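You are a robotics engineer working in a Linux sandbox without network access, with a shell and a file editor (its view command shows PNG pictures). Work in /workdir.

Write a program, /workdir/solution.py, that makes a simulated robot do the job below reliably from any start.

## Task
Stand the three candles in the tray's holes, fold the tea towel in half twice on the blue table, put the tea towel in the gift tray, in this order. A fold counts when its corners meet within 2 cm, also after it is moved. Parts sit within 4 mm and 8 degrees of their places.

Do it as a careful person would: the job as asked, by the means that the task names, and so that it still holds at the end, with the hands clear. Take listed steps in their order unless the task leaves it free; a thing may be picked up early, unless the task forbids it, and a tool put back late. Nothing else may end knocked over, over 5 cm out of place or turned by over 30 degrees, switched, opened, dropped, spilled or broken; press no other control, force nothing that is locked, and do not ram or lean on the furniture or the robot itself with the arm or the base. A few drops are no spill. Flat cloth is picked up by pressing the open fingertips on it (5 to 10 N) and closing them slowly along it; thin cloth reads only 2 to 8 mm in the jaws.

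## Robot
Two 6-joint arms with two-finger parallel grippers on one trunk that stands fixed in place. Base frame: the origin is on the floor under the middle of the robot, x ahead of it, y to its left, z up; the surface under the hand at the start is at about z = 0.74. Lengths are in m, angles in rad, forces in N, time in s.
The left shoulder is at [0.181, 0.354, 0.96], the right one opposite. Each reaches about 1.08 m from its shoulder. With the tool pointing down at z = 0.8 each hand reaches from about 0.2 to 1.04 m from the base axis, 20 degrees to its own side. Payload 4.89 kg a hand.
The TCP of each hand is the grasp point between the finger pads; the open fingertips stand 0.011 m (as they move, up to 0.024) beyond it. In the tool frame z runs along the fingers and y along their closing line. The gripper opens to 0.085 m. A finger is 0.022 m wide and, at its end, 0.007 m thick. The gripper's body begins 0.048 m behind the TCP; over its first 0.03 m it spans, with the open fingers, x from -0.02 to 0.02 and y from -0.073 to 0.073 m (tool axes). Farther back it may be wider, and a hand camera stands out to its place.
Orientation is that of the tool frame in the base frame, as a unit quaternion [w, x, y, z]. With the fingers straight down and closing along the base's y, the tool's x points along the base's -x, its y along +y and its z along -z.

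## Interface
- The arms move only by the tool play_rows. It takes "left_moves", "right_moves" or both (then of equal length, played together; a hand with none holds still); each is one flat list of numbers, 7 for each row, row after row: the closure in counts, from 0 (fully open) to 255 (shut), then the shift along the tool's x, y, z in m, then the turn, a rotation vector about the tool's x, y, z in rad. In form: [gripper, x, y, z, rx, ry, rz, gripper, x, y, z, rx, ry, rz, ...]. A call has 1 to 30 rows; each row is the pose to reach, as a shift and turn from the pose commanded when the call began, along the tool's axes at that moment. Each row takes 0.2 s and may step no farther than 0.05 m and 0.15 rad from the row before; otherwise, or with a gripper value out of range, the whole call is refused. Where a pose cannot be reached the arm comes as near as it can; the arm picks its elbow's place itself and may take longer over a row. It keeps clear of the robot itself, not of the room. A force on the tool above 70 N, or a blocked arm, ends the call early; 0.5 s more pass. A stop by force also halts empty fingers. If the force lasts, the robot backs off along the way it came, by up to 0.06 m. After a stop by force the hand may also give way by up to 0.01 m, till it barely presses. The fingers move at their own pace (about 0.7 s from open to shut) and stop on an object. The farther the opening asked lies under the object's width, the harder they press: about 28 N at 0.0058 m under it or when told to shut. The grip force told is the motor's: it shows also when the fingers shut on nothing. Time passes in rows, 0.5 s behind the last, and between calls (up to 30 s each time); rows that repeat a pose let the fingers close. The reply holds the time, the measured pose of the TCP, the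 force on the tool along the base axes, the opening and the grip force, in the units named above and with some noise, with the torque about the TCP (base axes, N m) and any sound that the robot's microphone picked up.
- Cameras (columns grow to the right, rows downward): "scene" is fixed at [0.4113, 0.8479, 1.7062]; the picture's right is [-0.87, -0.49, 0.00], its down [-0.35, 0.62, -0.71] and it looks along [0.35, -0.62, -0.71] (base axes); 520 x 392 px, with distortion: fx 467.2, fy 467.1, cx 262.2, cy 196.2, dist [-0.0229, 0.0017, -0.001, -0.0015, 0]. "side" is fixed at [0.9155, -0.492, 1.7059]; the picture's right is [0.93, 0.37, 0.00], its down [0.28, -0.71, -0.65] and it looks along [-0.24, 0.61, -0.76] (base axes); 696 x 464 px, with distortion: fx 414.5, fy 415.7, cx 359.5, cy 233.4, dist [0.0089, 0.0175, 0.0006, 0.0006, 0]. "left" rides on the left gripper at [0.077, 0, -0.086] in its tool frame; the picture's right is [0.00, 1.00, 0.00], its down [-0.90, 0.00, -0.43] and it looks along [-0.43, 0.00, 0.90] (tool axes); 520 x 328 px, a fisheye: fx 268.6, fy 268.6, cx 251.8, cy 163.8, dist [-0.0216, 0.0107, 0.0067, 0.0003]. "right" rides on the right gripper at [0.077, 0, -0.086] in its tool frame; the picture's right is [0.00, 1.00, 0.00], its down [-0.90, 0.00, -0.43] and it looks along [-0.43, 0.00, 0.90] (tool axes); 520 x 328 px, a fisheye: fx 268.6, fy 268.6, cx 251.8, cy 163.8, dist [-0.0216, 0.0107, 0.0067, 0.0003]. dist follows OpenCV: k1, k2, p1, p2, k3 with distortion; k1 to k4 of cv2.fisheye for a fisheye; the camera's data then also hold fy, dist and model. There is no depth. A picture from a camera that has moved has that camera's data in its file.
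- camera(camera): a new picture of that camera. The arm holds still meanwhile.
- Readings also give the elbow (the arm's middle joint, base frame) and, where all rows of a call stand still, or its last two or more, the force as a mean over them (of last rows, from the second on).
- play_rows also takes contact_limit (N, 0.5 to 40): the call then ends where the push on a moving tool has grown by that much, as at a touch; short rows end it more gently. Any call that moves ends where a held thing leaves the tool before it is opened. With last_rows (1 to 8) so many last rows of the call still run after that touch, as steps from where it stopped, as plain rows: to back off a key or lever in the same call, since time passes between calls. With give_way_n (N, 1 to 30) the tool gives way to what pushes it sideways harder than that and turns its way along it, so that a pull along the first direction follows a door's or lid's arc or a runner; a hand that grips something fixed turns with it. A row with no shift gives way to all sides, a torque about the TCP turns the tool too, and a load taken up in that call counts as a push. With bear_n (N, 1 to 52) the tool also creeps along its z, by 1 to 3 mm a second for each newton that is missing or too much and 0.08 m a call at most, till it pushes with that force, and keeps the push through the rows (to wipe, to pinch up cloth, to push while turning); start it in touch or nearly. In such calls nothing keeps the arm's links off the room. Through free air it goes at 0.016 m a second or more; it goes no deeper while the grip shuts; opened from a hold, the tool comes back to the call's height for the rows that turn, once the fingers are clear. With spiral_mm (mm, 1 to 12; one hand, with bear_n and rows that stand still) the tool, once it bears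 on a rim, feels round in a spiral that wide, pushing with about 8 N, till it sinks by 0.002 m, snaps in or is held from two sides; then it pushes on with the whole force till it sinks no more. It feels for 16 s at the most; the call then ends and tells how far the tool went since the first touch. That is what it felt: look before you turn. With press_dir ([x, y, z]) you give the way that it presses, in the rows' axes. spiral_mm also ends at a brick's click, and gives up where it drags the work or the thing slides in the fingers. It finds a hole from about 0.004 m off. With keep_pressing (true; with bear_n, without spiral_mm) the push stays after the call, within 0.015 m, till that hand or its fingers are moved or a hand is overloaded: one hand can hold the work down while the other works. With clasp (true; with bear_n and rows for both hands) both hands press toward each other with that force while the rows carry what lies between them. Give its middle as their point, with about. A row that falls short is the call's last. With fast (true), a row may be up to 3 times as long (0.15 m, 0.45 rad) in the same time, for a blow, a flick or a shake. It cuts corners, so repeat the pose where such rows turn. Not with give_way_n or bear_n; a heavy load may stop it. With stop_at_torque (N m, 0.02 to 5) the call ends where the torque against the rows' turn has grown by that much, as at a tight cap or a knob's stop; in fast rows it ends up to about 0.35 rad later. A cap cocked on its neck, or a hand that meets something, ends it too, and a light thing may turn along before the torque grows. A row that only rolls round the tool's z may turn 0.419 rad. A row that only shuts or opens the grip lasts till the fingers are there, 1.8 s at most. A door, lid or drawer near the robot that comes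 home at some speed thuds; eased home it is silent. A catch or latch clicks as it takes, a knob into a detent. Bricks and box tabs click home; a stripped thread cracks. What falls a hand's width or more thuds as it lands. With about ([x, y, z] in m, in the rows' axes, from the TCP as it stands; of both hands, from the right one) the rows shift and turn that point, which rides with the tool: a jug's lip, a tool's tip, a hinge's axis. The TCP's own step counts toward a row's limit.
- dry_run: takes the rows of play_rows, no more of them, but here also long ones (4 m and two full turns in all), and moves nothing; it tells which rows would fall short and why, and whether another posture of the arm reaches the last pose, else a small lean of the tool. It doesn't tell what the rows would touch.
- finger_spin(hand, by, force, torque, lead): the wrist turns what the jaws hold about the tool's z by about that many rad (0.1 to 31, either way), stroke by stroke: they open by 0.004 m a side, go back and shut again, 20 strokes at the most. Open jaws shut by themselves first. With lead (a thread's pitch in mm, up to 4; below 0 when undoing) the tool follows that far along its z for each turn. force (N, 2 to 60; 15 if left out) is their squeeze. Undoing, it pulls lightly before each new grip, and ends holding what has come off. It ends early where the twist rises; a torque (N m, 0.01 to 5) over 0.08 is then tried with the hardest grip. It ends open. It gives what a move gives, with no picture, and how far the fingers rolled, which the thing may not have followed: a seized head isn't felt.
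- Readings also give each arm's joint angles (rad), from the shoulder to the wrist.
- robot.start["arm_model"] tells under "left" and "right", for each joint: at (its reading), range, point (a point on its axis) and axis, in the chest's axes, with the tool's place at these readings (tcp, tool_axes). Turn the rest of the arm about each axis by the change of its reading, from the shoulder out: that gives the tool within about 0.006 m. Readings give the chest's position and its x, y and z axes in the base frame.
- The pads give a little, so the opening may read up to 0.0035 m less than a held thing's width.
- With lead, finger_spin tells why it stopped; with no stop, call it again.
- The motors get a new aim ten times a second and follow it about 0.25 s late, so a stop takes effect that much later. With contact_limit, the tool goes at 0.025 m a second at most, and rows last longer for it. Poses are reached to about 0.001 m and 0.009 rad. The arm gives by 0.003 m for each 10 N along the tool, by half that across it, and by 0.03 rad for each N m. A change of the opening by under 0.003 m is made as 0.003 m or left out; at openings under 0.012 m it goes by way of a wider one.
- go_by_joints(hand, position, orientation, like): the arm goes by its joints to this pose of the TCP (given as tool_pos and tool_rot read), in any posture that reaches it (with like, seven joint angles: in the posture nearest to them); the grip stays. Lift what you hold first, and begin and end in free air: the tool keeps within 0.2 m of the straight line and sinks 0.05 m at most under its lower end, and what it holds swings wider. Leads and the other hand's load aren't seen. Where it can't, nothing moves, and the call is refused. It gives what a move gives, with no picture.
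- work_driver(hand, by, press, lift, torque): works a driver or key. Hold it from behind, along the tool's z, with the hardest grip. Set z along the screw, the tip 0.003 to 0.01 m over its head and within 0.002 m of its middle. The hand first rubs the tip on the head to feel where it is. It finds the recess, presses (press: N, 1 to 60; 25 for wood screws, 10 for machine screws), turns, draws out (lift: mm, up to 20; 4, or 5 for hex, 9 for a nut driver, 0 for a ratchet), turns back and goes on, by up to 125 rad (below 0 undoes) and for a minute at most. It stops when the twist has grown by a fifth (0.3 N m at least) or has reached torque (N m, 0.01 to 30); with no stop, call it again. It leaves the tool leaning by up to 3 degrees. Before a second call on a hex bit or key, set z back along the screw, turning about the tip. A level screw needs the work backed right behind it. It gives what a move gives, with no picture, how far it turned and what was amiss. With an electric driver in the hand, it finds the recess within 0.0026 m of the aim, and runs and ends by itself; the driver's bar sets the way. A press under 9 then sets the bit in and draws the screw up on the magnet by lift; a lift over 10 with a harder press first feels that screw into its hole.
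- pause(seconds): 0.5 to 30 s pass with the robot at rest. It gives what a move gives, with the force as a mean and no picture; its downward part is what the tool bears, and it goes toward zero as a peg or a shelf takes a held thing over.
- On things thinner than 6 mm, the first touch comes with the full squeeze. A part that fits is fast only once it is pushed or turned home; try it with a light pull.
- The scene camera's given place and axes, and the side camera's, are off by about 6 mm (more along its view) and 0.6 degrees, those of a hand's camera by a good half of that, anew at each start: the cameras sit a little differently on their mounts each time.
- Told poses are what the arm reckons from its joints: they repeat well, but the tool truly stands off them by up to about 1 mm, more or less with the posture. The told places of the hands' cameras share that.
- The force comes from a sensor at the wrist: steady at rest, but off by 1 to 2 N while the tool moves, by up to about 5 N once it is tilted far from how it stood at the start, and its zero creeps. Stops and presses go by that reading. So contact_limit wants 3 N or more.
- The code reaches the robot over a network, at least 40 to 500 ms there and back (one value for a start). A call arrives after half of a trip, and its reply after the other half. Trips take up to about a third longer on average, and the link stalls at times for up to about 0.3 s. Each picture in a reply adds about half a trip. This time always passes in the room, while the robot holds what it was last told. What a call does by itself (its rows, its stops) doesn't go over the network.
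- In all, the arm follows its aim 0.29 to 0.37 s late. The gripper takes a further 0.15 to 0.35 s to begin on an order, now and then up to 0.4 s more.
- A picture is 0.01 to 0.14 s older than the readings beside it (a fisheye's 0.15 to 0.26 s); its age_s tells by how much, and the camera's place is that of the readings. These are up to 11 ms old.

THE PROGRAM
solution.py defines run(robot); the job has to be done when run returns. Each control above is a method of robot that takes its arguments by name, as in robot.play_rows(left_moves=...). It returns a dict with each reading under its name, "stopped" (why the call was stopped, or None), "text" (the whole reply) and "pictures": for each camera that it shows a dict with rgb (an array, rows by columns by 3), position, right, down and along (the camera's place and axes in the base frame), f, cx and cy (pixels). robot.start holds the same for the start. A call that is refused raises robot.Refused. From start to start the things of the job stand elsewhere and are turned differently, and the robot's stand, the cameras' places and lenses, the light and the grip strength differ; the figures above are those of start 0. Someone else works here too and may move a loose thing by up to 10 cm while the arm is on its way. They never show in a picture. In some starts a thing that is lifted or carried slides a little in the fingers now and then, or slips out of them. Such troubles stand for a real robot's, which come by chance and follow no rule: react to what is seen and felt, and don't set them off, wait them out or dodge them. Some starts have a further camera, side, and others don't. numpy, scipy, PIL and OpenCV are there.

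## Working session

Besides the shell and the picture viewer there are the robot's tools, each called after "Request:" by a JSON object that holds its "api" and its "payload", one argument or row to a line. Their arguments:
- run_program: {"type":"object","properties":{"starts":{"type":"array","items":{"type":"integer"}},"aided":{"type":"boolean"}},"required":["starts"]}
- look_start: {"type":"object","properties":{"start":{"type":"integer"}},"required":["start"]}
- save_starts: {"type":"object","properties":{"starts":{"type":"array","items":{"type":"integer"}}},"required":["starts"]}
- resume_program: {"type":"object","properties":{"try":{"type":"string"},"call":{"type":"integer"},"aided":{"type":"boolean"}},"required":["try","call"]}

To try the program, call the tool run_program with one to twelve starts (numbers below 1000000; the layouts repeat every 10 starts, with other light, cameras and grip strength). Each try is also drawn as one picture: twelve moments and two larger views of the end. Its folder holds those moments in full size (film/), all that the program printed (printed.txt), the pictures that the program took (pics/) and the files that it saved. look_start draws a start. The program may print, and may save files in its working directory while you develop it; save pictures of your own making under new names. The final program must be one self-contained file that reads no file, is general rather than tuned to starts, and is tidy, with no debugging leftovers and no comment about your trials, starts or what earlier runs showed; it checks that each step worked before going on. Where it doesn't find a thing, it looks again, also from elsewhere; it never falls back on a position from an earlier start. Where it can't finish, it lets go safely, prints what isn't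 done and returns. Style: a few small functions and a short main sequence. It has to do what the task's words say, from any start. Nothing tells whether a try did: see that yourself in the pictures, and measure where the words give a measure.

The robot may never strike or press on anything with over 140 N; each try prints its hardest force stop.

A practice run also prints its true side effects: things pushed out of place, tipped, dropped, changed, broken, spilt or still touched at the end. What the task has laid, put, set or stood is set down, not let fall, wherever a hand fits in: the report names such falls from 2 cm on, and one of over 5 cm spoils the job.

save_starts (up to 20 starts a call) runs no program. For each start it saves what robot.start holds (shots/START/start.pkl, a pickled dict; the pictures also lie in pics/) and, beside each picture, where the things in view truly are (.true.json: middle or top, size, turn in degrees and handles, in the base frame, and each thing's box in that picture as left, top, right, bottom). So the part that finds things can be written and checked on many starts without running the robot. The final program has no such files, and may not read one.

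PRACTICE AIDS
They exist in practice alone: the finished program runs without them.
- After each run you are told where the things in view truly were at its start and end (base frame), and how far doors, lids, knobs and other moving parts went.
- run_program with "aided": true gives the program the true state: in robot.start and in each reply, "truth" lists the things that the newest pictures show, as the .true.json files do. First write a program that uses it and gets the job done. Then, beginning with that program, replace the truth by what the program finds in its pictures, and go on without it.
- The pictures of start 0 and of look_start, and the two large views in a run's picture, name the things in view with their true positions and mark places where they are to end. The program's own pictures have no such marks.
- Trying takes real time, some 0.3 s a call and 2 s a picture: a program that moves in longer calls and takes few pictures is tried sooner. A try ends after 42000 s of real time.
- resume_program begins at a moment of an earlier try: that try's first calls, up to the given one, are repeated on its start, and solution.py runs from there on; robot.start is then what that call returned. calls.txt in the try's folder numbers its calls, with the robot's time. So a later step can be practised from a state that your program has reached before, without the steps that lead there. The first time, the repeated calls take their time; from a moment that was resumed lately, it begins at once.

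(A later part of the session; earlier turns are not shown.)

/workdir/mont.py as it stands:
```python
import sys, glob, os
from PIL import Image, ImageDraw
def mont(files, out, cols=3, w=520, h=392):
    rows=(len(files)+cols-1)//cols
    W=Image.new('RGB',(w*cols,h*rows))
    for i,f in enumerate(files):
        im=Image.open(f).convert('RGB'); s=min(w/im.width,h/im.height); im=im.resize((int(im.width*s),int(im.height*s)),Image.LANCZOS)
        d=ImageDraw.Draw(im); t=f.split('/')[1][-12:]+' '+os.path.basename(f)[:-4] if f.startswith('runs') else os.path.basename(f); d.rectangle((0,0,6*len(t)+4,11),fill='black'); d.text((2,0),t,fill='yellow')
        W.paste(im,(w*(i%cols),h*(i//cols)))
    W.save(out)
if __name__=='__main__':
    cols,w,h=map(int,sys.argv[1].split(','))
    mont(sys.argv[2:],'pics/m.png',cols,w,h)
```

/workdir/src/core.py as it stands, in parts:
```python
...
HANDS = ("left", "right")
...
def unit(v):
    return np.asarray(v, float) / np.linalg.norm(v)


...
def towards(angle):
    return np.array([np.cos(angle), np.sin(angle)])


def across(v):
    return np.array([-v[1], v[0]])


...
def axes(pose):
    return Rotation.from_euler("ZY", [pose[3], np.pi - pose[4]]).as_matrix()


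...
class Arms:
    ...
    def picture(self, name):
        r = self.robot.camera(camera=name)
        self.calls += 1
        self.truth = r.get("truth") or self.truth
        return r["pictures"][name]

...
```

```bash
cd /workdir/runs; ls -d * | tail -12; cat $(ls -d */printed.txt | tail -12) | cut -c1-200
```

```text
006_start0
006_start1
006_start11
006_start14
006_start2
006_start3
006_start4
006_start5
006_start6
006_start7
006_start8
006_start9
#1 [9s clk 3.2] survey l:[ 0.748  0.439  1.235 -0.002  0.096] w=0.0853 F=[0.  0.8 0.6] r:[ 0.748 -0.13   1.235 -0.002  0.098] w=0.0853 F=[-0.2  0.  -0.3]
#4 [21s clk 6.4] close l:[ 0.751  0.361  0.964 -0.086 -0.002] w=0.0853 F=[-0.5  0.4  1. ] r:[ 0.96  -0.216  0.946 -0.     0.249] w=0.0853 F=[-0.5 -0.2  0.3]
#1 [11s clk 4.6] survey l:[ 0.684 -0.132  1.198 -0.782  0.351] w=0.0853 F=[-0.3 -0.5 -0.7] r:[ 0.366 -0.621  1.235 -0.785  0.1  ] w=0.0853 F=[0.1 0.4 0.3]
#4 [26s clk 10.2] close l:[ 0.766 -0.128  0.964 -0.663  0.099] w=0.0853 F=[ 0.3 -0.3 -0.3] r:[ 0.487 -0.862  0.951 -0.786 -0.001] w=0.0853 F=[0.  0.3 0.2]
#1 [15s clk 4.7] survey l:[ 0.685 -0.132  1.197 -0.788  0.351] w=0.0853 F=[-0.4  0.1 -0.4] r:[ 0.366 -0.621  1.236 -0.787  0.095] w=0.0853 F=[ 0.9 -0.3 -1.1]
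#4 [31s clk 9.0] close l:[ 0.767 -0.127  0.963 -0.654  0.097] w=0.0853 F=[ 0.2  0.1 -0.6] r:[ 0.487 -0.862  0.951 -0.786 -0.001] w=0.0853 F=[ 0.4  0.3 -0.9]
#1 [7s clk 2.3] survey l:[0.798 0.29  1.235 0.    0.1  ] w=0.0853 F=[ 0.3 -0.1  0.1] r:[ 0.798 -0.28   1.235  0.002  0.098] w=0.0853 F=[-0.2  0.   0.8]
#4 [18s clk 5.0] close l:[ 0.771  0.183  0.964 -0.319 -0.002] w=0.0853 F=[ 0.1 -0.1  0.1] r:[ 1.001 -0.365  0.941  0.003  0.297] w=0.0853 F=[-0.6  0.5  1. ]
#1 [9s clk 2.2] survey l:[0.697 0.29  1.236 0.002 0.102] w=0.0852 F=[-0.1 -0.3  0.6] r:[ 0.698 -0.28   1.236  0.002  0.098] w=0.0852 F=[-0.4  1.3 -1. ]
#4 [21s clk 5.2] close l:[ 0.669  0.257  0.964 -0.261 -0.002] w=0.0852 F=[0.  0.1 0.4] r:[ 0.937 -0.365  0.951  0.002  0.098] w=0.0852 F=[ 0.7  1.4 -0.6]
#1 [12s clk 4.0] survey l:[0.698 0.39  1.236 0.004 0.096] w=0.0851 F=[-1.2 -0.2 -0.4] r:[ 0.698 -0.18   1.235  0.002  0.102] w=0.0851 F=[0.3 0.  0.3]
#4 [27s clk 8.1] close l:[ 0.705  0.506  0.964  0.136 -0.002] w=0.0851 F=[ 0.2 -0.1  0.2] r:[ 0.936 -0.264  0.95  -0.     0.1  ] w=0.0851 F=[-0.1  0.2  0. ]
#1 [6s clk 2.2] survey l:[0.798 0.29  1.235 0.002 0.098] w=0.0852 F=[-0.5 -0.1  0. ] r:[ 0.797 -0.28   1.236 -0.     0.102] w=0.0852 F=[ 1.3  1.  -0.5]
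#4 [17s clk 5.4] close l:[ 0.771  0.183  0.964 -0.323 -0.   ] w=0.0852 F=[0.1 0.1 0.1] r:[ 1.001 -0.366  0.941  0.003  0.297] w=0.0852 F=[1.1 0.9 0.1]
#1 [5s clk 1.9] survey l:[ 0.698  0.29   1.236 -0.     0.1  ] w=0.0852 F=[0.4 0.8 0.1] r:[ 0.698 -0.28   1.235  0.004  0.09 ] w=0.0852 F=[ 0.5 -0.1  0. ]
#4 [18s clk 4.5] close l:[ 0.683  0.401  0.964 -0.028  0.006] w=0.0852 F=[-0.1 -0.3  0.2] r:[ 0.936 -0.365  0.95   0.002  0.098] w=0.0852 F=[ 0.  -0.2  0.8]
#1 [10s clk 3.1] survey l:[0.697 0.189 1.235 0.    0.098] w=0.0851 F=[-0.7  0.5  0. ] r:[ 0.697 -0.38   1.235  0.004  0.096] w=0.0851 F=[-0.2 -0.2 -1.1]
#4 [23s clk 6.4] close l:[ 0.78   0.224  0.964 -0.265 -0.004] w=0.0851 F=[-0.4 -0.5  0.2] r:[ 0.936 -0.465  0.951  0.004  0.1  ] w=0.0851 F=[ 0.6 -0.2 -0.8]
#1 [8s clk 3.3] survey l:[0.748 0.239 1.234 0.    0.102] w=0.0852 F=[ 0.2  0.4 -0.2] r:[ 0.748 -0.33   1.236  0.     0.096] w=0.0852 F=[-0.4  0.2 -0.5]
#4 [21s clk 7.0] close l:[ 0.716  0.26   0.964 -0.237  0.002] w=0.0852 F=[-0.1  0.5 -0.2] r:[ 0.968 -0.414  0.948  0.     0.198] w=0.0852 F=[-0.1  0.5  0.2]
#1 [6s clk 2.3] survey l:[ 0.748  0.39   1.236 -0.     0.102] w=0.0853 F=[-0.5 -0.6 -0.4] r:[ 0.748 -0.181  1.236  0.002  0.102] w=0.0853 F=[-0.1 -0.1 -0.7]
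#4 [19s clk 6.8] close l:[ 0.78   0.49   0.964  0.094 -0.   ] w=0.0853 F=[-0.4 -0.4  0. ] r:[ 0.968 -0.266  0.947  0.002  0.196] w=0.0853 F=[-0.3 -0.7 -0.1]
#1 [10s clk 3.1] survey l:[ 0.697  0.389  1.236 -0.004  0.102] w=0.0852 F=[-0.5 -0.7  0.5] r:[ 0.698 -0.18   1.235  0.     0.098] w=0.0852 F=[ 0.  -0.3 -0.6]
#4 [23s clk 6.3] close l:[ 0.643  0.276  0.964 -0.244  0.003] w=0.0852 F=[ 0.  -0.3  0.7] r:[ 0.936 -0.265  0.95   0.     0.096] w=0.0852 F=[-0.2 -0.4 -0.2]
```

```bash
cd /workdir; ls . src runs/006_start0 runs/006_start0/pics | xargs
python3 mont.py 3,520,328 $(for s in 0 1 4 9; do ls runs/006_start$s/pics/*_left.png | sed -n '2,3p'; ls runs/006_start$s/pics/*_right.png | sed -n '3p'; done)
```

```text
.: exp.py kin_check.py mont.py pics rig.py runs shots solution.py src start0 runs/006_start0: calls.txt film film.png log.pkl pics printed.txt solution.py runs/006_start0/pics: 000_left.json 000_left.png 000_right.json 000_right.png 000_scene.json 000_scene.png 000_side.json 000_side.png 002_left.json 002_left.png 003_right.json 003_right.png 006_left.json 006_left.png 007_right.json 007_right.png 009_right.json 009_right.png src: core.py
```

View /workdir/pics/m.png

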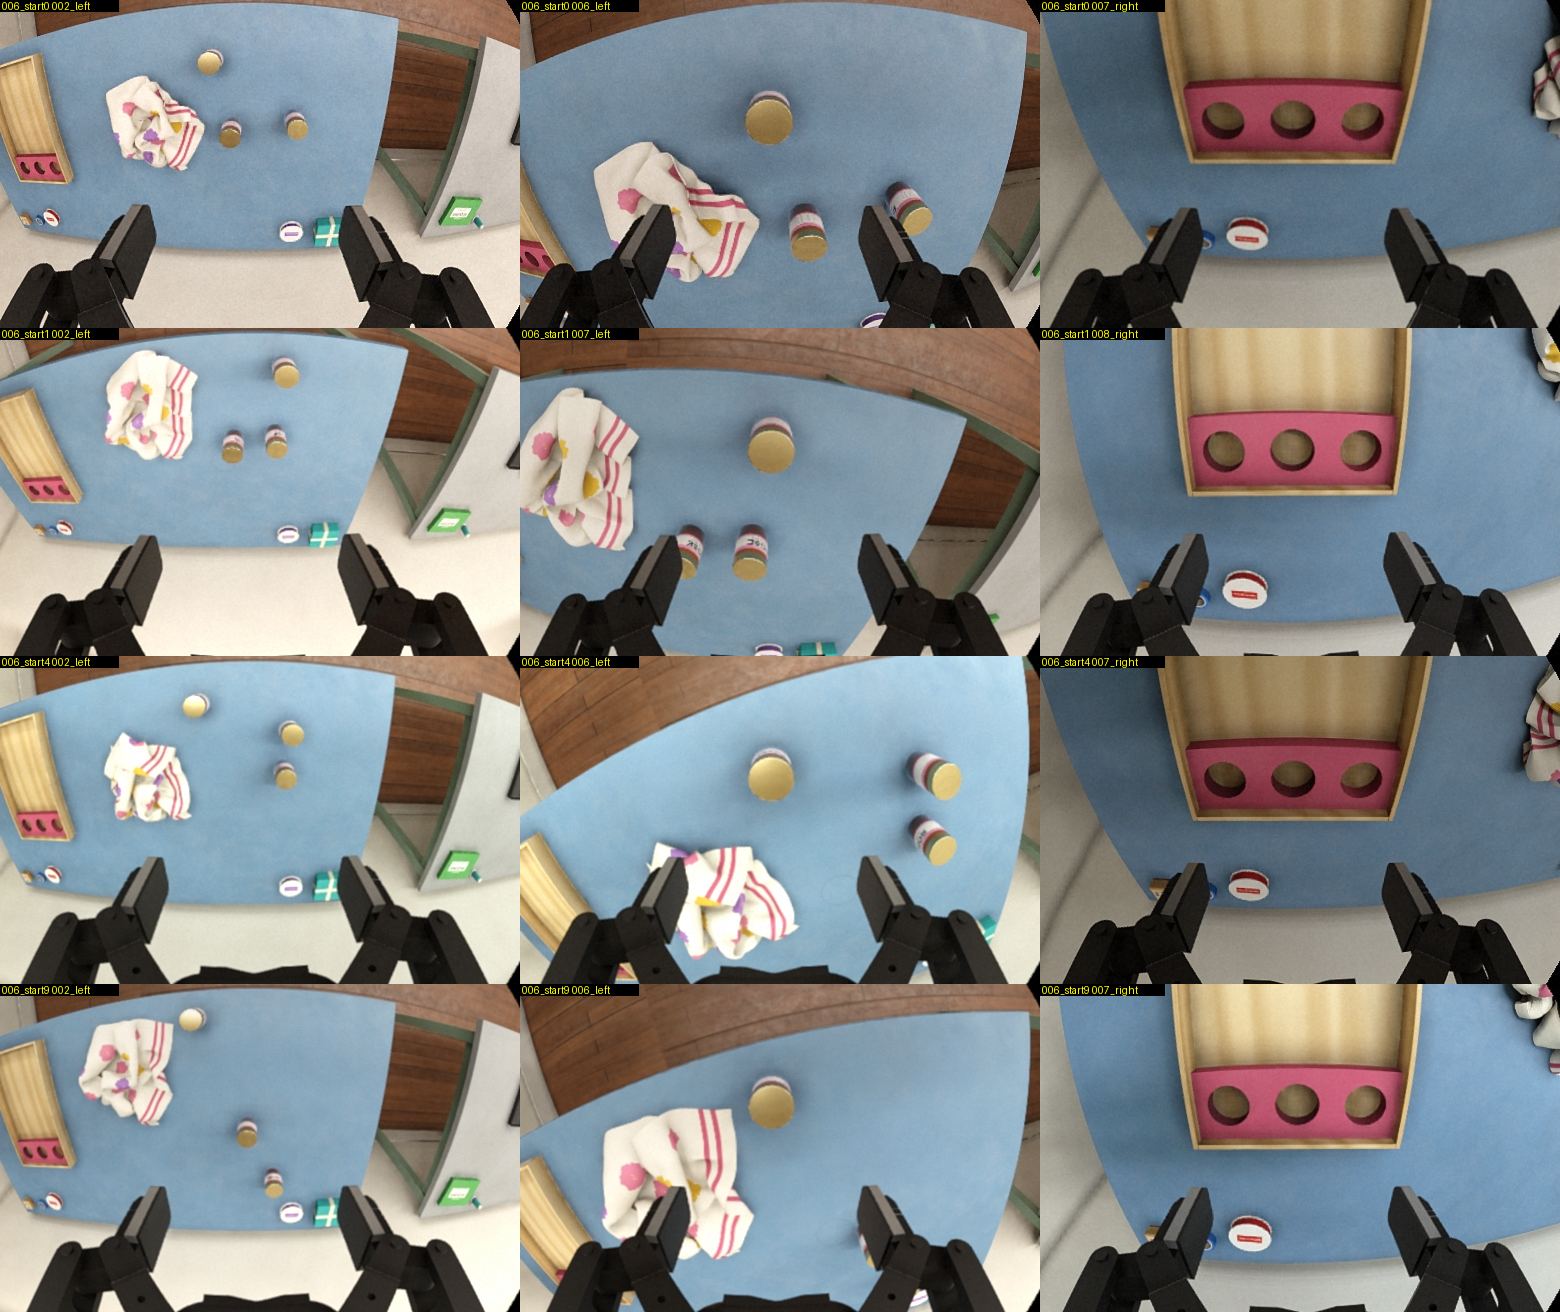

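```bash
cd /workdir; cat > src/view.py <<'E'


class View:
    """A picture with its camera's geometry."""

    def __init__(self, picture, shift=(0, 0, 0)):
        self.rgb = np.asarray(picture["rgb"], np.float32)
        self.lens = picture
        self.axes = np.array([picture["right"], picture["down"], picture["along"]], float)
        self.position = np.array(picture["position"], float) + shift

    def pixels(self, points):
        """Where points of the base frame appear: (column, row)."""
        lens = self.lens
        x, y, z = np.moveaxis((np.asarray(points, float) - self.position) @ self.axes.T, -1, 0)
        off_axis = np.hypot(x, y) + 1e-12
        angle = np.arctan2(off_axis, z)
        k = list(lens.get("dist", [0] * 5))
        if lens.get("model") == "fisheye":
            radius = angle * np.polyval([k[3], k[2], k[1], k[0], 1], angle ** 2)
        else:
            radius = np.tan(np.minimum(angle, 1.2))
            radius = radius * np.polyval([k[4], k[1], k[0], 1], radius ** 2)
        return np.stack([lens["cx"] + lens["f"] * radius * x / off_axis,
                         lens["cy"] + lens.get("fy", lens["f"]) * radius * y / off_axis], -1)

    def sample(self, image, points, outside=0):
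        """The image's values at the places where these points appear."""
        spots = self.pixels(points).astype(np.float32)
        values = cv2.remap(image, spots.reshape(-1, spots.shape[-2], 2), None, cv2.INTER_LINEAR,
                           borderValue=(outside,) * 4)
        return values.reshape(spots.shape[:-1] + image.shape[2:])
E
cat > dev.py <<'E'
import glob, json, pickle, os, sys
for f in ("core","view"):
    exec(open(f"/workdir/src/{f}.py").read())
from PIL import Image
def grid(ims, cols, out="pics/m.png"):
    h=max(i.shape[0] for i in ims); w=max(i.shape[1] for i in ims)
    W=np.zeros((h*((len(ims)+cols-1)//cols), w*cols,3),np.uint8)
    for k,i in enumerate(ims):
        i=np.clip(i,0,255).astype(np.uint8)
        if i.ndim==2: i=np.dstack([i]*3)
        W[h*(k//cols):h*(k//cols)+i.shape[0], w*(k%cols):w*(k%cols)+i.shape[1]]=i
    Image.fromarray(W).save(out)
def logs(pat):
    return {d.split('start')[-1]: pickle.load(open(d+'/log.pkl','rb')) for d in sorted(glob.glob(f'runs/{pat}'), key=lambda d:int(d.split('start')[-1].split('_')[0])) if os.path.exists(d+'/log.pkl')}
E
cat > t1.py <<'E'
from dev import *
L=logs('006_*')
ims=[]
for s,log in L.items():
    for e in log[2:4]:
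        v=View(e['pic']); p,R=e['frame']
        out=[]
        for sg in (-1,1):
            w=e['width']/2
            pts=np.array([[0.011,sg*w,0.011],[0.011,sg*(w+0.007),0.011],[-0.011,sg*w,0.011],[-0.011,sg*w,-0.02],[0.011,sg*w,-0.02]])
            px=v.pixels(p+pts@R.T); c=np.array([150 if sg<0 else 355,235])
            crop=cv2.resize((v.rgb[c[1]-45:c[1]+45,c[0]-35:c[0]+35]/255)**0.6*255,None,fx=4,fy=4,interpolation=cv2.INTER_CUBIC)
            for q in px: cv2.circle(crop,tuple(((q-c+[35,45]+.5)*4).astype(int)),3,(255,0,0),-1)
            ims.append(crop)
    if len(ims)>=12: break
grid(ims,6)
for s,log in L.items():
    e=log[0]; v=View(e['pic']); t=[x for x in e['truth'] if x['name']=='blue table'][0]
    e2=log[3]; v2=View(e2['pic'])
    print(s, np.median(v.rgb[180:200,200:300].reshape(-1,3),0), np.percentile(v.rgb[60:160,100:200].reshape(-1,3),90,axis=0), np.median(v2.rgb[175:200,200:300].reshape(-1,3),0), np.median(v2.rgb[110:125,215:225].reshape(-1,3),0), np.median(v2.rgb[20:60,200:300].reshape(-1,3),0), np.median(v2.rgb[290:310,390:410].reshape(-1,3),0))
    for e in log[2:4]:
        p,R=e['frame']; v=View(e['pic'])
        if s in '01': print(R.T@(v.position-p), (v.axes@R).round(4).tolist())
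E
python3 t1.py
```

```text
0 [131. 157. 176.] [254. 239. 224.] [ 89. 112. 131.] [160.  70.  87.] [173. 147. 103.] [23. 21. 19.]
[ 0.0773  0.0007 -0.0859] [[0.0025, 1.0, 0.0016], [-0.9021, 0.0029, -0.4316], [-0.4316, -0.0003, 0.9021]]
[ 0.0769  0.0015 -0.0852] [[0.0017, 1.0, 0.0001], [-0.9015, 0.0016, -0.4329], [-0.4329, 0.0006, 0.9015]]
1 [145. 174. 192.] [255. 252. 239.] [ 92. 116. 137.] [192.  91. 112.] [211. 188. 144.] [34. 32. 31.]
[ 0.0775  0.0003 -0.0863] [[-0.001, 1.0, -0.0016], [-0.9022, -0.0015, -0.4311], [-0.4312, 0.0009, 0.9022]]
[ 0.077   0.0015 -0.0859] [[0.0002, 1.0, -0.0003], [-0.9029, 0.0001, -0.43], [-0.4298, 0.0003, 0.903]]
2 [114. 141. 165.] [223. 213. 205.] [ 87. 113. 135.] [181.  83. 105.] [231. 205. 157.] [30. 28. 27.]
3 [113. 143. 163.] [224. 223. 212.] [ 94. 123. 144.] [176.  80. 101.] [207. 186. 136.] [33. 32. 30.]
4 [137. 172. 192.] [255. 255. 247.] [ 84. 105. 122.] [144.  62.  77.] [155. 131.  91.] [21. 18. 16.]
5 [124. 160. 191.] [245. 244. 239.] [ 80. 104. 126.] [159.  72.  93.] [192. 170. 130.] [30. 29. 28.]
6 [115. 145. 167.] [238. 233. 224.] [ 92. 114. 133.] [164.  70.  88.] [201. 173. 127.] [32. 29. 27.]
7 [102. 128. 152.] [207. 200. 194.] [ 99. 123. 147.] [180.  76.  99.] [197. 164. 119.] [14. 12. 11.]
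8 [123. 158. 186.] [243. 240. 233.] [115. 146. 173.] [204.  94. 118.] [220. 190. 139.] [37. 35. 33.]
9 [129. 159. 179.] [244. 233. 217.] [ 99. 130. 156.] [190.  88. 112.] [230. 208. 159.] [36. 35. 33.]
11 [129. 163. 189.] [247. 245. 240.] [ 90. 110. 126.] [188.  85. 102.] [212. 180. 134.] [33. 29. 26.]
14 [121. 151. 174.] [242. 233. 220.] [108. 138. 163.] [187.  86. 107.] [202. 176. 126.] [15. 15. 13.]
```

View /workdir/pics/m.png

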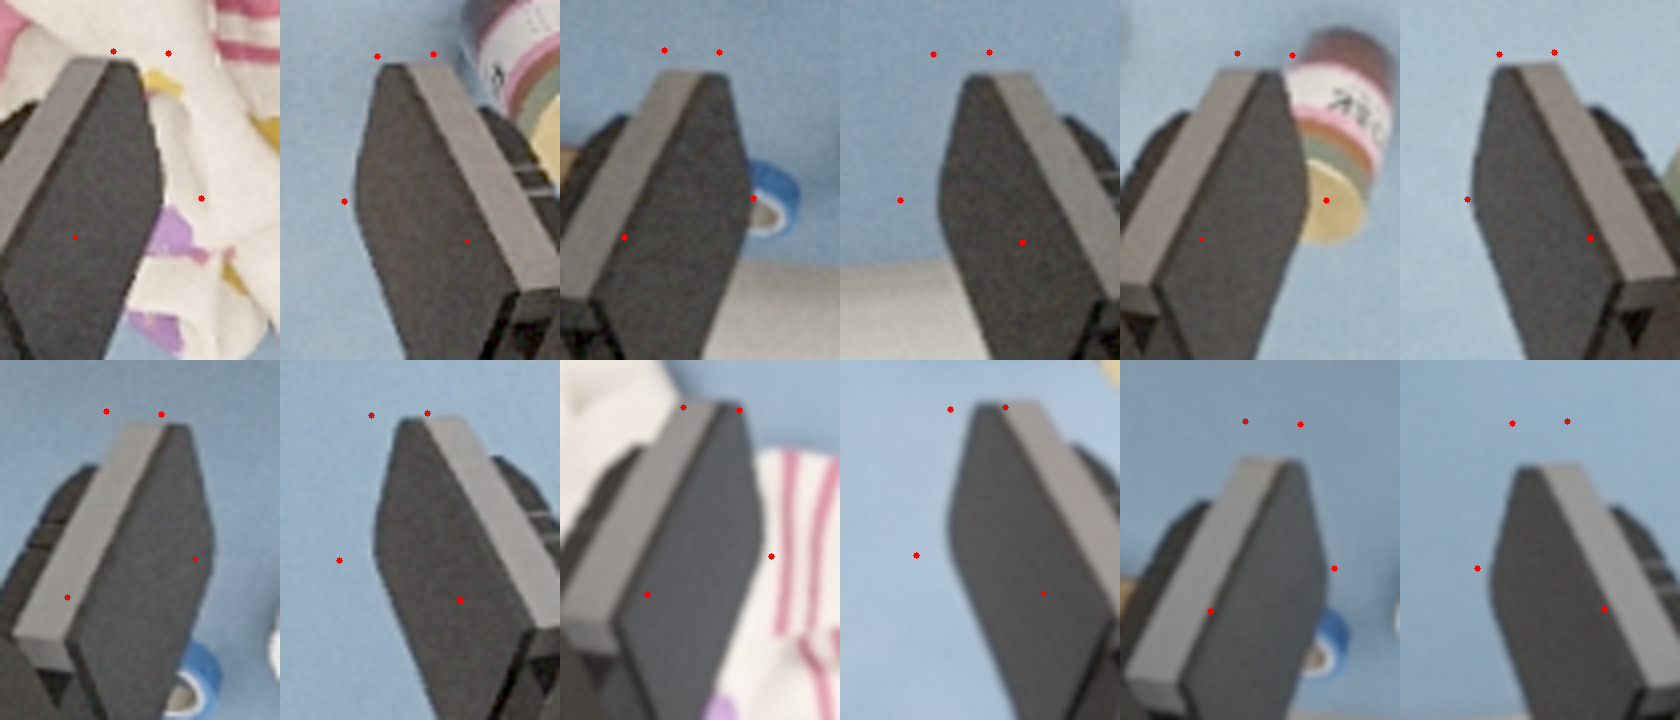

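```bash
cd /workdir; cat >> src/view.py <<'E'

    def excess(self, more, less):
        """By what share one colour channel exceeds another, at each pixel."""
        a, b = self.rgb[..., "rgb".index(more)], self.rgb[..., "rgb".index(less)]
        return (a - b) / (a + b + 8)

    def blue(self):
        """From 0 to 1: how much each pixel looks like the table top."""
        return np.clip(np.minimum(self.excess("b", "r") / 0.14, self.excess("g", "r") / 0.08), 0, 1)

    def pink(self):
        """From 0 to 1: how much each pixel looks like the tray's insert or the towel's stripes."""
        return np.clip(np.minimum(self.excess("r", "g") / 0.3, self.excess("b", "g") / 0.08 + 0.3), 0, 1)


def at_height(xy, z):
    xy = np.asarray(xy, float)
    return np.concatenate([xy, np.full(xy.shape[:-1] + (1,), z)], -1)


def best_shift(score, dimensions, span, steps=9):
    """The shift within +-span with the highest score (which takes many shifts at once), and that score."""
    grid = np.stack(np.meshgrid(*[np.linspace(-1, 1, steps)] * dimensions), -1).reshape(-1, dimensions)
    shift = np.zeros(dimensions)
    while span > 0.0002:
        scores = score(shift + span * grid)
        shift, span = shift + span * grid[scores.argmax()], span * 2.5 / (steps - 1)
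    return shift, scores.max()


def mount_error(view, place, tool, width):
    """How far the hand's camera sits from its told place (tool axes), from the outline of the open fingers."""
    def outline(grow):
        side, tip, pad = 0.011 + grow, 0.011 + grow, width / 2 - grow
        corners = np.array([[-side, pad, -0.012], [-side, pad, tip], [side, pad, tip],
                            [side, pad + 0.007 + 2 * grow, tip], [side, pad + 0.007 + 2 * grow, 0.002]])
        finger = np.vstack([np.linspace(a, b, 14)[2:-2] for a, b in zip(corners, corners[1:])])
        return place + np.vstack([finger, finger * [1, -1, 1]]) @ tool.T

    shade = np.log(cv2.GaussianBlur(view.rgb[..., 2], (0, 0), 0.8) + 40)

    def contrast(shifts):
        moved = (shifts @ tool.T)[:, None]
        step = view.sample(shade, outline(0.0006) - moved) - view.sample(shade, outline(-0.0006) - moved)
        return np.tanh(step / 0.4).mean(axis=1)

    return best_shift(contrast, 3, 0.01, 21)


def circle(radius, count=48):
    return radius * towards(np.linspace(0, 2 * np.pi, count, endpoint=False)).T


def fit_disc(view, around, guess, radius, z, span=0.012):
    """The middle of a level disc that shows as a gap in the image `around`, and how clear its rim is."""
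    def contrast(shifts):
        middles = (guess + shifts)[:, None]
        outer, inner = (view.sample(around, at_height(middles + circle(radius + d), z)) for d in (0.002, -0.002))
        return (outer - inner).mean(axis=1)

    shift, clarity = best_shift(contrast, 2, span, 13)
    return guess + shift, clarity
E
cat > t1.py <<'E'
from dev import *
L=logs('006_*')
E=[]
for s,log in L.items():
    out=s.rjust(2)
    for cam in HANDS:
        sh=[]
        for e in log:
            if e['cam']!=cam: continue
            p,R=e['frame']; d,sc=mount_error(View(e['pic']),p,R,e['width']); sh.append(d)
        out+=f" {cam[0]} {np.round(sh[0]*1000,1)} +-{np.round(np.ptp(sh,axis=0)*1000,1)} {sc:.2f}"
        e=log[2] if cam=='left' else log[3]
        p,R=e['frame']; 
        for d in (np.zeros(3),np.mean(sh,0)):
            v=View(e['pic'],R@d)
            if cam=='left':
                cs=[np.array(c['centre'][:2]) for c in e['truth'] if 'candle' in c['name']]; c=min(cs,key=lambda c:np.linalg.norm(c-p[:2]))
                q,cl=fit_disc(v,v.blue(),c,0.022,0.811); out+=f" lid{np.round((q-c)*1000,1)}"; err=q-c
            else:
                t=[x for x in e['truth'] if x['name']=='gift tray' and 'top' in x][0]; yv=towards(np.radians(t['yaw']+90)); u=across(yv)
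                hs=[fit_disc(v,v.pink(),np.array(t['top'][:2])+0.185*yv+k*0.07*u,0.024,0.768)[0]-t['top'][:2] for k in(-1,0,1)]
                hs=np.array(hs)@np.array([yv,u]).T; out+=f" holes{np.round(hs.mean(0)*1000,1)} {np.ptp(hs[:,1])*500:.1f}"
    print(out)
e=L['1'][3]; p,R=e['frame']; v=View(e['pic'],R@mount_error(View(e['pic']),p,R,e['width'])[0])
ims=[]
for s in ('1','4'):
  for k in (3,4):
    e=L[s][k]; p,R=e['frame']; v=View(e['pic'],R@mount_error(View(e['pic']),p,R,e['width'])[0])
    t=[x for x in e['truth'] if x['name']=='gift tray' and 'top' in x][0]; yv=towards(np.radians(t['yaw']+90)); u=across(yv)
    a,b=np.meshgrid(np.arange(-.13,.13,1/3000),np.arange(.12,.25,1/3000))
    im=v.sample(v.rgb,at_height(np.array(t['top'][:2])+a[...,None]*u+b[...,None]*yv,0.768)); im[::30,::3]=255; im[::3,::30]=255
    ims.append(im)
grid(ims,2)
E
time python3 t1.py
```

```text
 0 l [-4.2  1.3  6.5] +-[0.6 0.6 0.5] 0.72 lid[-3.  -2.2] lid[-1.5 -1. ] r [-1.6 -2.9  6.5] +-[0.6 0.7 0.5] 0.76 holes[181.6   0.6] 74.0 holes[182.3  -2.1] 73.2
 1 l [-0.6  0.5  3. ] +-[0.1 0.2 0.4] 0.85 lid[-1.5 -1.2] lid[-1.7 -0.2] r [-0.5 -3.6  1.6] +-[0.1 0.1 0.4] 0.77 holes[182.2   0.9] 73.0 holes[182.5  -3. ] 72.9
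 2 l [-4.2 -1.5  3.4] +-[0.4 0.1 0.4] 0.81 lid[-5.3  2.7] lid[-3.1  0.5] r [ 2.4 -0.7  4.5] +-[0.2 0.6 0.6] 0.68 holes[184.    3.3] 71.1 holes[180.5   1.9] 73.2
 3 l [ 4.4 -1.1 -4.1] +-[0.1 0.2 0.3] 0.82 lid[0.1 0.9] lid[-2.3 -0.6] r [-1.1  1.5  1.1] +-[0.2 0.4 0.5] 0.69 holes[180.9  -3.4] 73.2 holes[181.7  -1.6] 72.9
 4 l [ 1.1  0.9 -4.1] +-[0.1 0.4 0.9] 0.83 lid[-1.3 -1.3] lid[-0.7 -0.8] r [ 1.  -0.7 -0.6] +-[0.5 1.  1.3] 0.81 holes[182.8   0.2] 72.4 holes[182.1  -1. ] 72.3
 5 l [ 1.   2.  -0.9] +-[0.1 0.2 0.1] 0.68 lid[-1. -2.] lid[-1.4 -0.2] r [-2.5 -2.7  7.3] +-[0.6 0.2 0.9] 0.68 holes[179.2   1.1] 74.5 holes[180.2   0.6] 69.8
 6 l [ 2.9 -0.6  2.5] +-[0.1 0.  0.6] 0.76 lid[ 2.7 -0.1] lid[-1.2  0.2] r [ 0.6  1.1 -1. ] +-[0.9 0.4 0.3] 0.66 holes[177.7   2. ] 69.4 holes[177.7   2.8] 69.6
 7 l [-0.1  0.9 -0.5] +-[0.6 1.  0.4] 0.78 lid[-2.7 -1. ] lid[-2.4  0.2] r [ 0.6  3.  -3.2] +-[0.1 0.1 1.4] 0.71 holes[181.4  -3.5] 72.5 holes[181.1  -0.3] 72.5
 8 l [1.5 1.1 1.5] +-[0.  0.1 0.1] 0.85 lid[ 0.3 -1.1] lid[-2.1  0. ] r [-0.4  1.   4.3] +-[1.3 1.  1.4] 0.71 holes[183.3  -2.1] 74.0 holes[182.4  -1. ] 72.6
 9 l [ 1.6 -1.  -4.8] +-[0.2 0.4 0.3] 0.77 lid[-1.8 -0.3] lid[-2.  -1.1] r [-2.2 -5.8  1.1] +-[0.6 0.7 0.4] 0.69 holes[179.9   5.5] 73.3 holes[179.2   2.7] 70.0
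11 l [-1.2 -0.2  4.4] +-[0.  0.2 0.6] 0.84 lid[-1.7  1.4] lid[-1.7  1.2] r [ 0.1 -1.  -3.5] +-[0.5 0.4 0.2] 0.76 holes[182.1  -2.2] 71.5 holes[181.6  -2.7] 72.3
14 l [-1.4  1.5  3.4] +-[0.2 0.8 0.5] 0.86 lid[-3.2 -3.3] lid[-2.6 -1.4] r [ 5.5 -0.1 -5.1] +-[0.3 0.4 0.5] 0.79 holes[187.2  -0.5] 72.4 holes[182.4  -0.5] 73.0
real	0m16.488s
user	0m14.397s
sys	0m2.284s
```

View /workdir/pics/m.png

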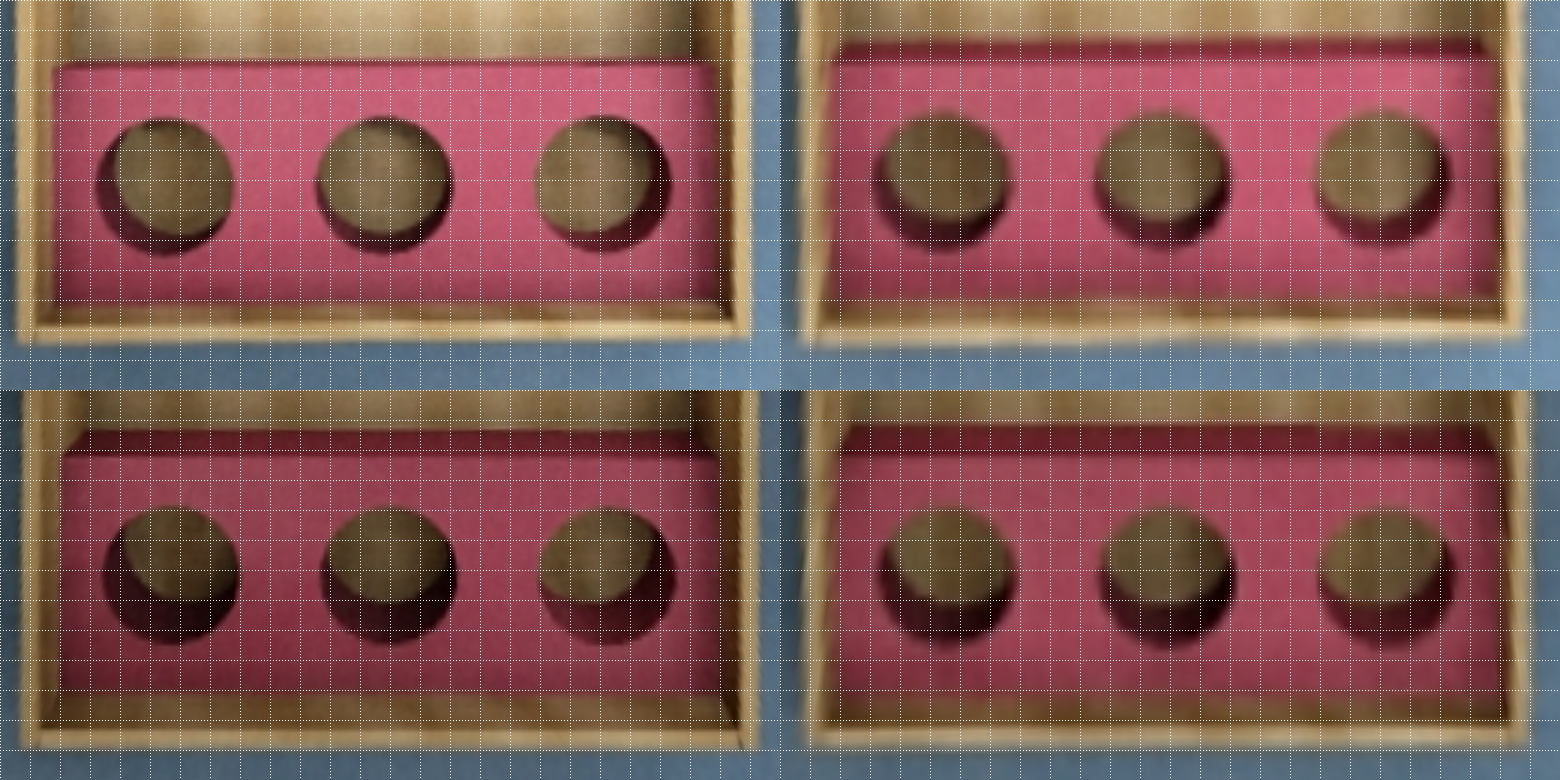

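```bash
cd /workdir; cat > t1.py <<'E'
from dev import *
L=logs('006_*')
V={}
for s,log in L.items():
    for cam in HANDS:
        es=[e for e in log if e['cam']==cam]
        d=mount_error(View(es[0]['pic']),*es[0]['frame'],es[0]['width'])[0]
        for e in es: V[s,e['tag'],cam]=(View(e['pic'],e['frame'][1]@d),e,View(e['pic']))
for z in (0.761,0.765,0.768):
  for r in (0.0225,0.0235):
    for tag in ('holes','tray'):
      rows=[]
      for s in L:
        v,e,_=V[s,tag,'right']
        t=[x for x in e['truth'] if x['name']=='gift tray' and 'top' in x][0]; yv=towards(np.radians(t['yaw']+90)); u=across(yv)
        f=np.log(v.rgb[...,0]+10)
        fs=[fit_disc(v,f,np.array(t['top'][:2])+0.184*yv+k*0.073*u,r,z) for k in(-1,0,1)]
        hs=(np.array([a for a,b in fs])-t['top'][:2])@np.array([yv,u]).T
        rows.append([*hs.mean(0)*1000,np.ptp(hs[:,1])*500,np.mean([b for a,b in fs])*100])
      rows=np.array(rows); print(z,r,tag,rows.mean(0).round(1),rows.std(0).round(1))
      if z==0.765 and r==0.0235 and tag=='holes': print(rows[:,:2].round(1).T)
for r in (0.021,0.022,0.023):
  for tag in ('candle','survey'):
    rows=[]
    for s in L:
        v,e,_=V[s,tag,'left']; p=e['frame'][0]
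        cs=[np.array(c['centre'][:2]) for c in e['truth'] if 'candle' in c['name']]; c=min(cs,key=lambda c:np.linalg.norm(c-p[:2]))
        f=-np.clip(v.excess('r','b'),-.15,.15)/.3
        q,cl=fit_disc(v,f,c,r,0.811); yv=unit(-e['frame'][1][:2,0])
        rows.append([(q-c)@yv*1000,(q-c)@across(yv)*1000,cl*100])
    rows=np.array(rows); print(r,tag,rows.mean(0).round(1),rows.std(0).round(1))
ims=[]
for s in ('0','9','4'):
    v,e,_=V[s,'candle','left']; cs=[np.array(c['centre']) for c in e['truth'] if 'candle' in c['name']]
    for c in cs[:2]:
        d=unit(c[:2]-v.position[:2]); a,b=np.meshgrid(np.arange(-.04,.04,1/3000),np.arange(.08,-.01,-1/3000))
        pts=np.concatenate([c[:2]+a[...,None]*across(d),0.74+b[...,None]],-1)
        im=v.sample(v.rgb,pts); im[::30,::3]=255; im[::3,::30]=255; ims.append(im)
grid(ims,6)
E
time python3 t1.py
```

```text
0.761 0.0225 holes [184.9  -0.   75.   67.5] [1.  1.2 0.2 3.3]
0.761 0.0225 tray [184.5  -0.7  74.6  48.1] [1.3 1.3 0.1 4.6]
0.761 0.0235 holes [184.8  -0.4  74.9  73.1] [1.  1.2 0.2 4.3]
0.761 0.0235 tray [184.1  -1.   74.5  46.8] [1.3 1.3 0.1 5.5]
0.765 0.0225 holes [183.   -0.1  73.8  71.8] [0.6 1.1 0.2 3.5]
0.765 0.0225 tray [182.2  -0.8  73.9  48.8] [1.1 1.3 0.1 4.9]
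0.765 0.0235 holes [182.9  -0.5  73.6  71.3] [0.6 1.1 0.1 4.7]
[[183.3 182.5 183.6 182.8 183.5 183.1 182.5 181.8 183.6 182.1 182.5 183.4]
 [ -1.6  -2.2   1.   -0.9   0.5  -1.6   1.    0.2  -0.6   0.4  -2.2  -0.2]]
0.765 0.0235 tray [181.8  -1.1  73.8  45.9] [1.1 1.3 0.1 5.4]
0.768 0.0225 holes [181.6  -0.2  72.9  73.6] [0.5 1.1 0.2 3.8]
0.768 0.0225 tray [180.5  -0.8  73.4  49.1] [1.  1.3 0.1 5.1]
0.768 0.0235 holes [181.5  -0.6  72.7  68.3] [0.5 1.1 0.1 4.9]
0.768 0.0235 tray [180.1  -1.2  73.2  45. ] [1.  1.3 0.1 5.3]
0.021 candle [-1.2 -0.9 71.1] [0.7 0.7 6.1]
0.021 survey [-0.7 -2.4 48.4] [1.4 1.1 5.6]
0.022 candle [-1.7 -0.9 79.4] [0.7 0.7 3.5]
0.022 survey [-1.9 -2.4 55.4] [1.3 1.4 6. ]
0.023 candle [-2.6 -0.8 75.2] [0.7 0.7 4.7]
0.023 survey [-2.8 -2.3 58. ] [1.4 1.5 5. ]
real	0m7.606s
user	0m6.474s
sys	0m1.204s
```

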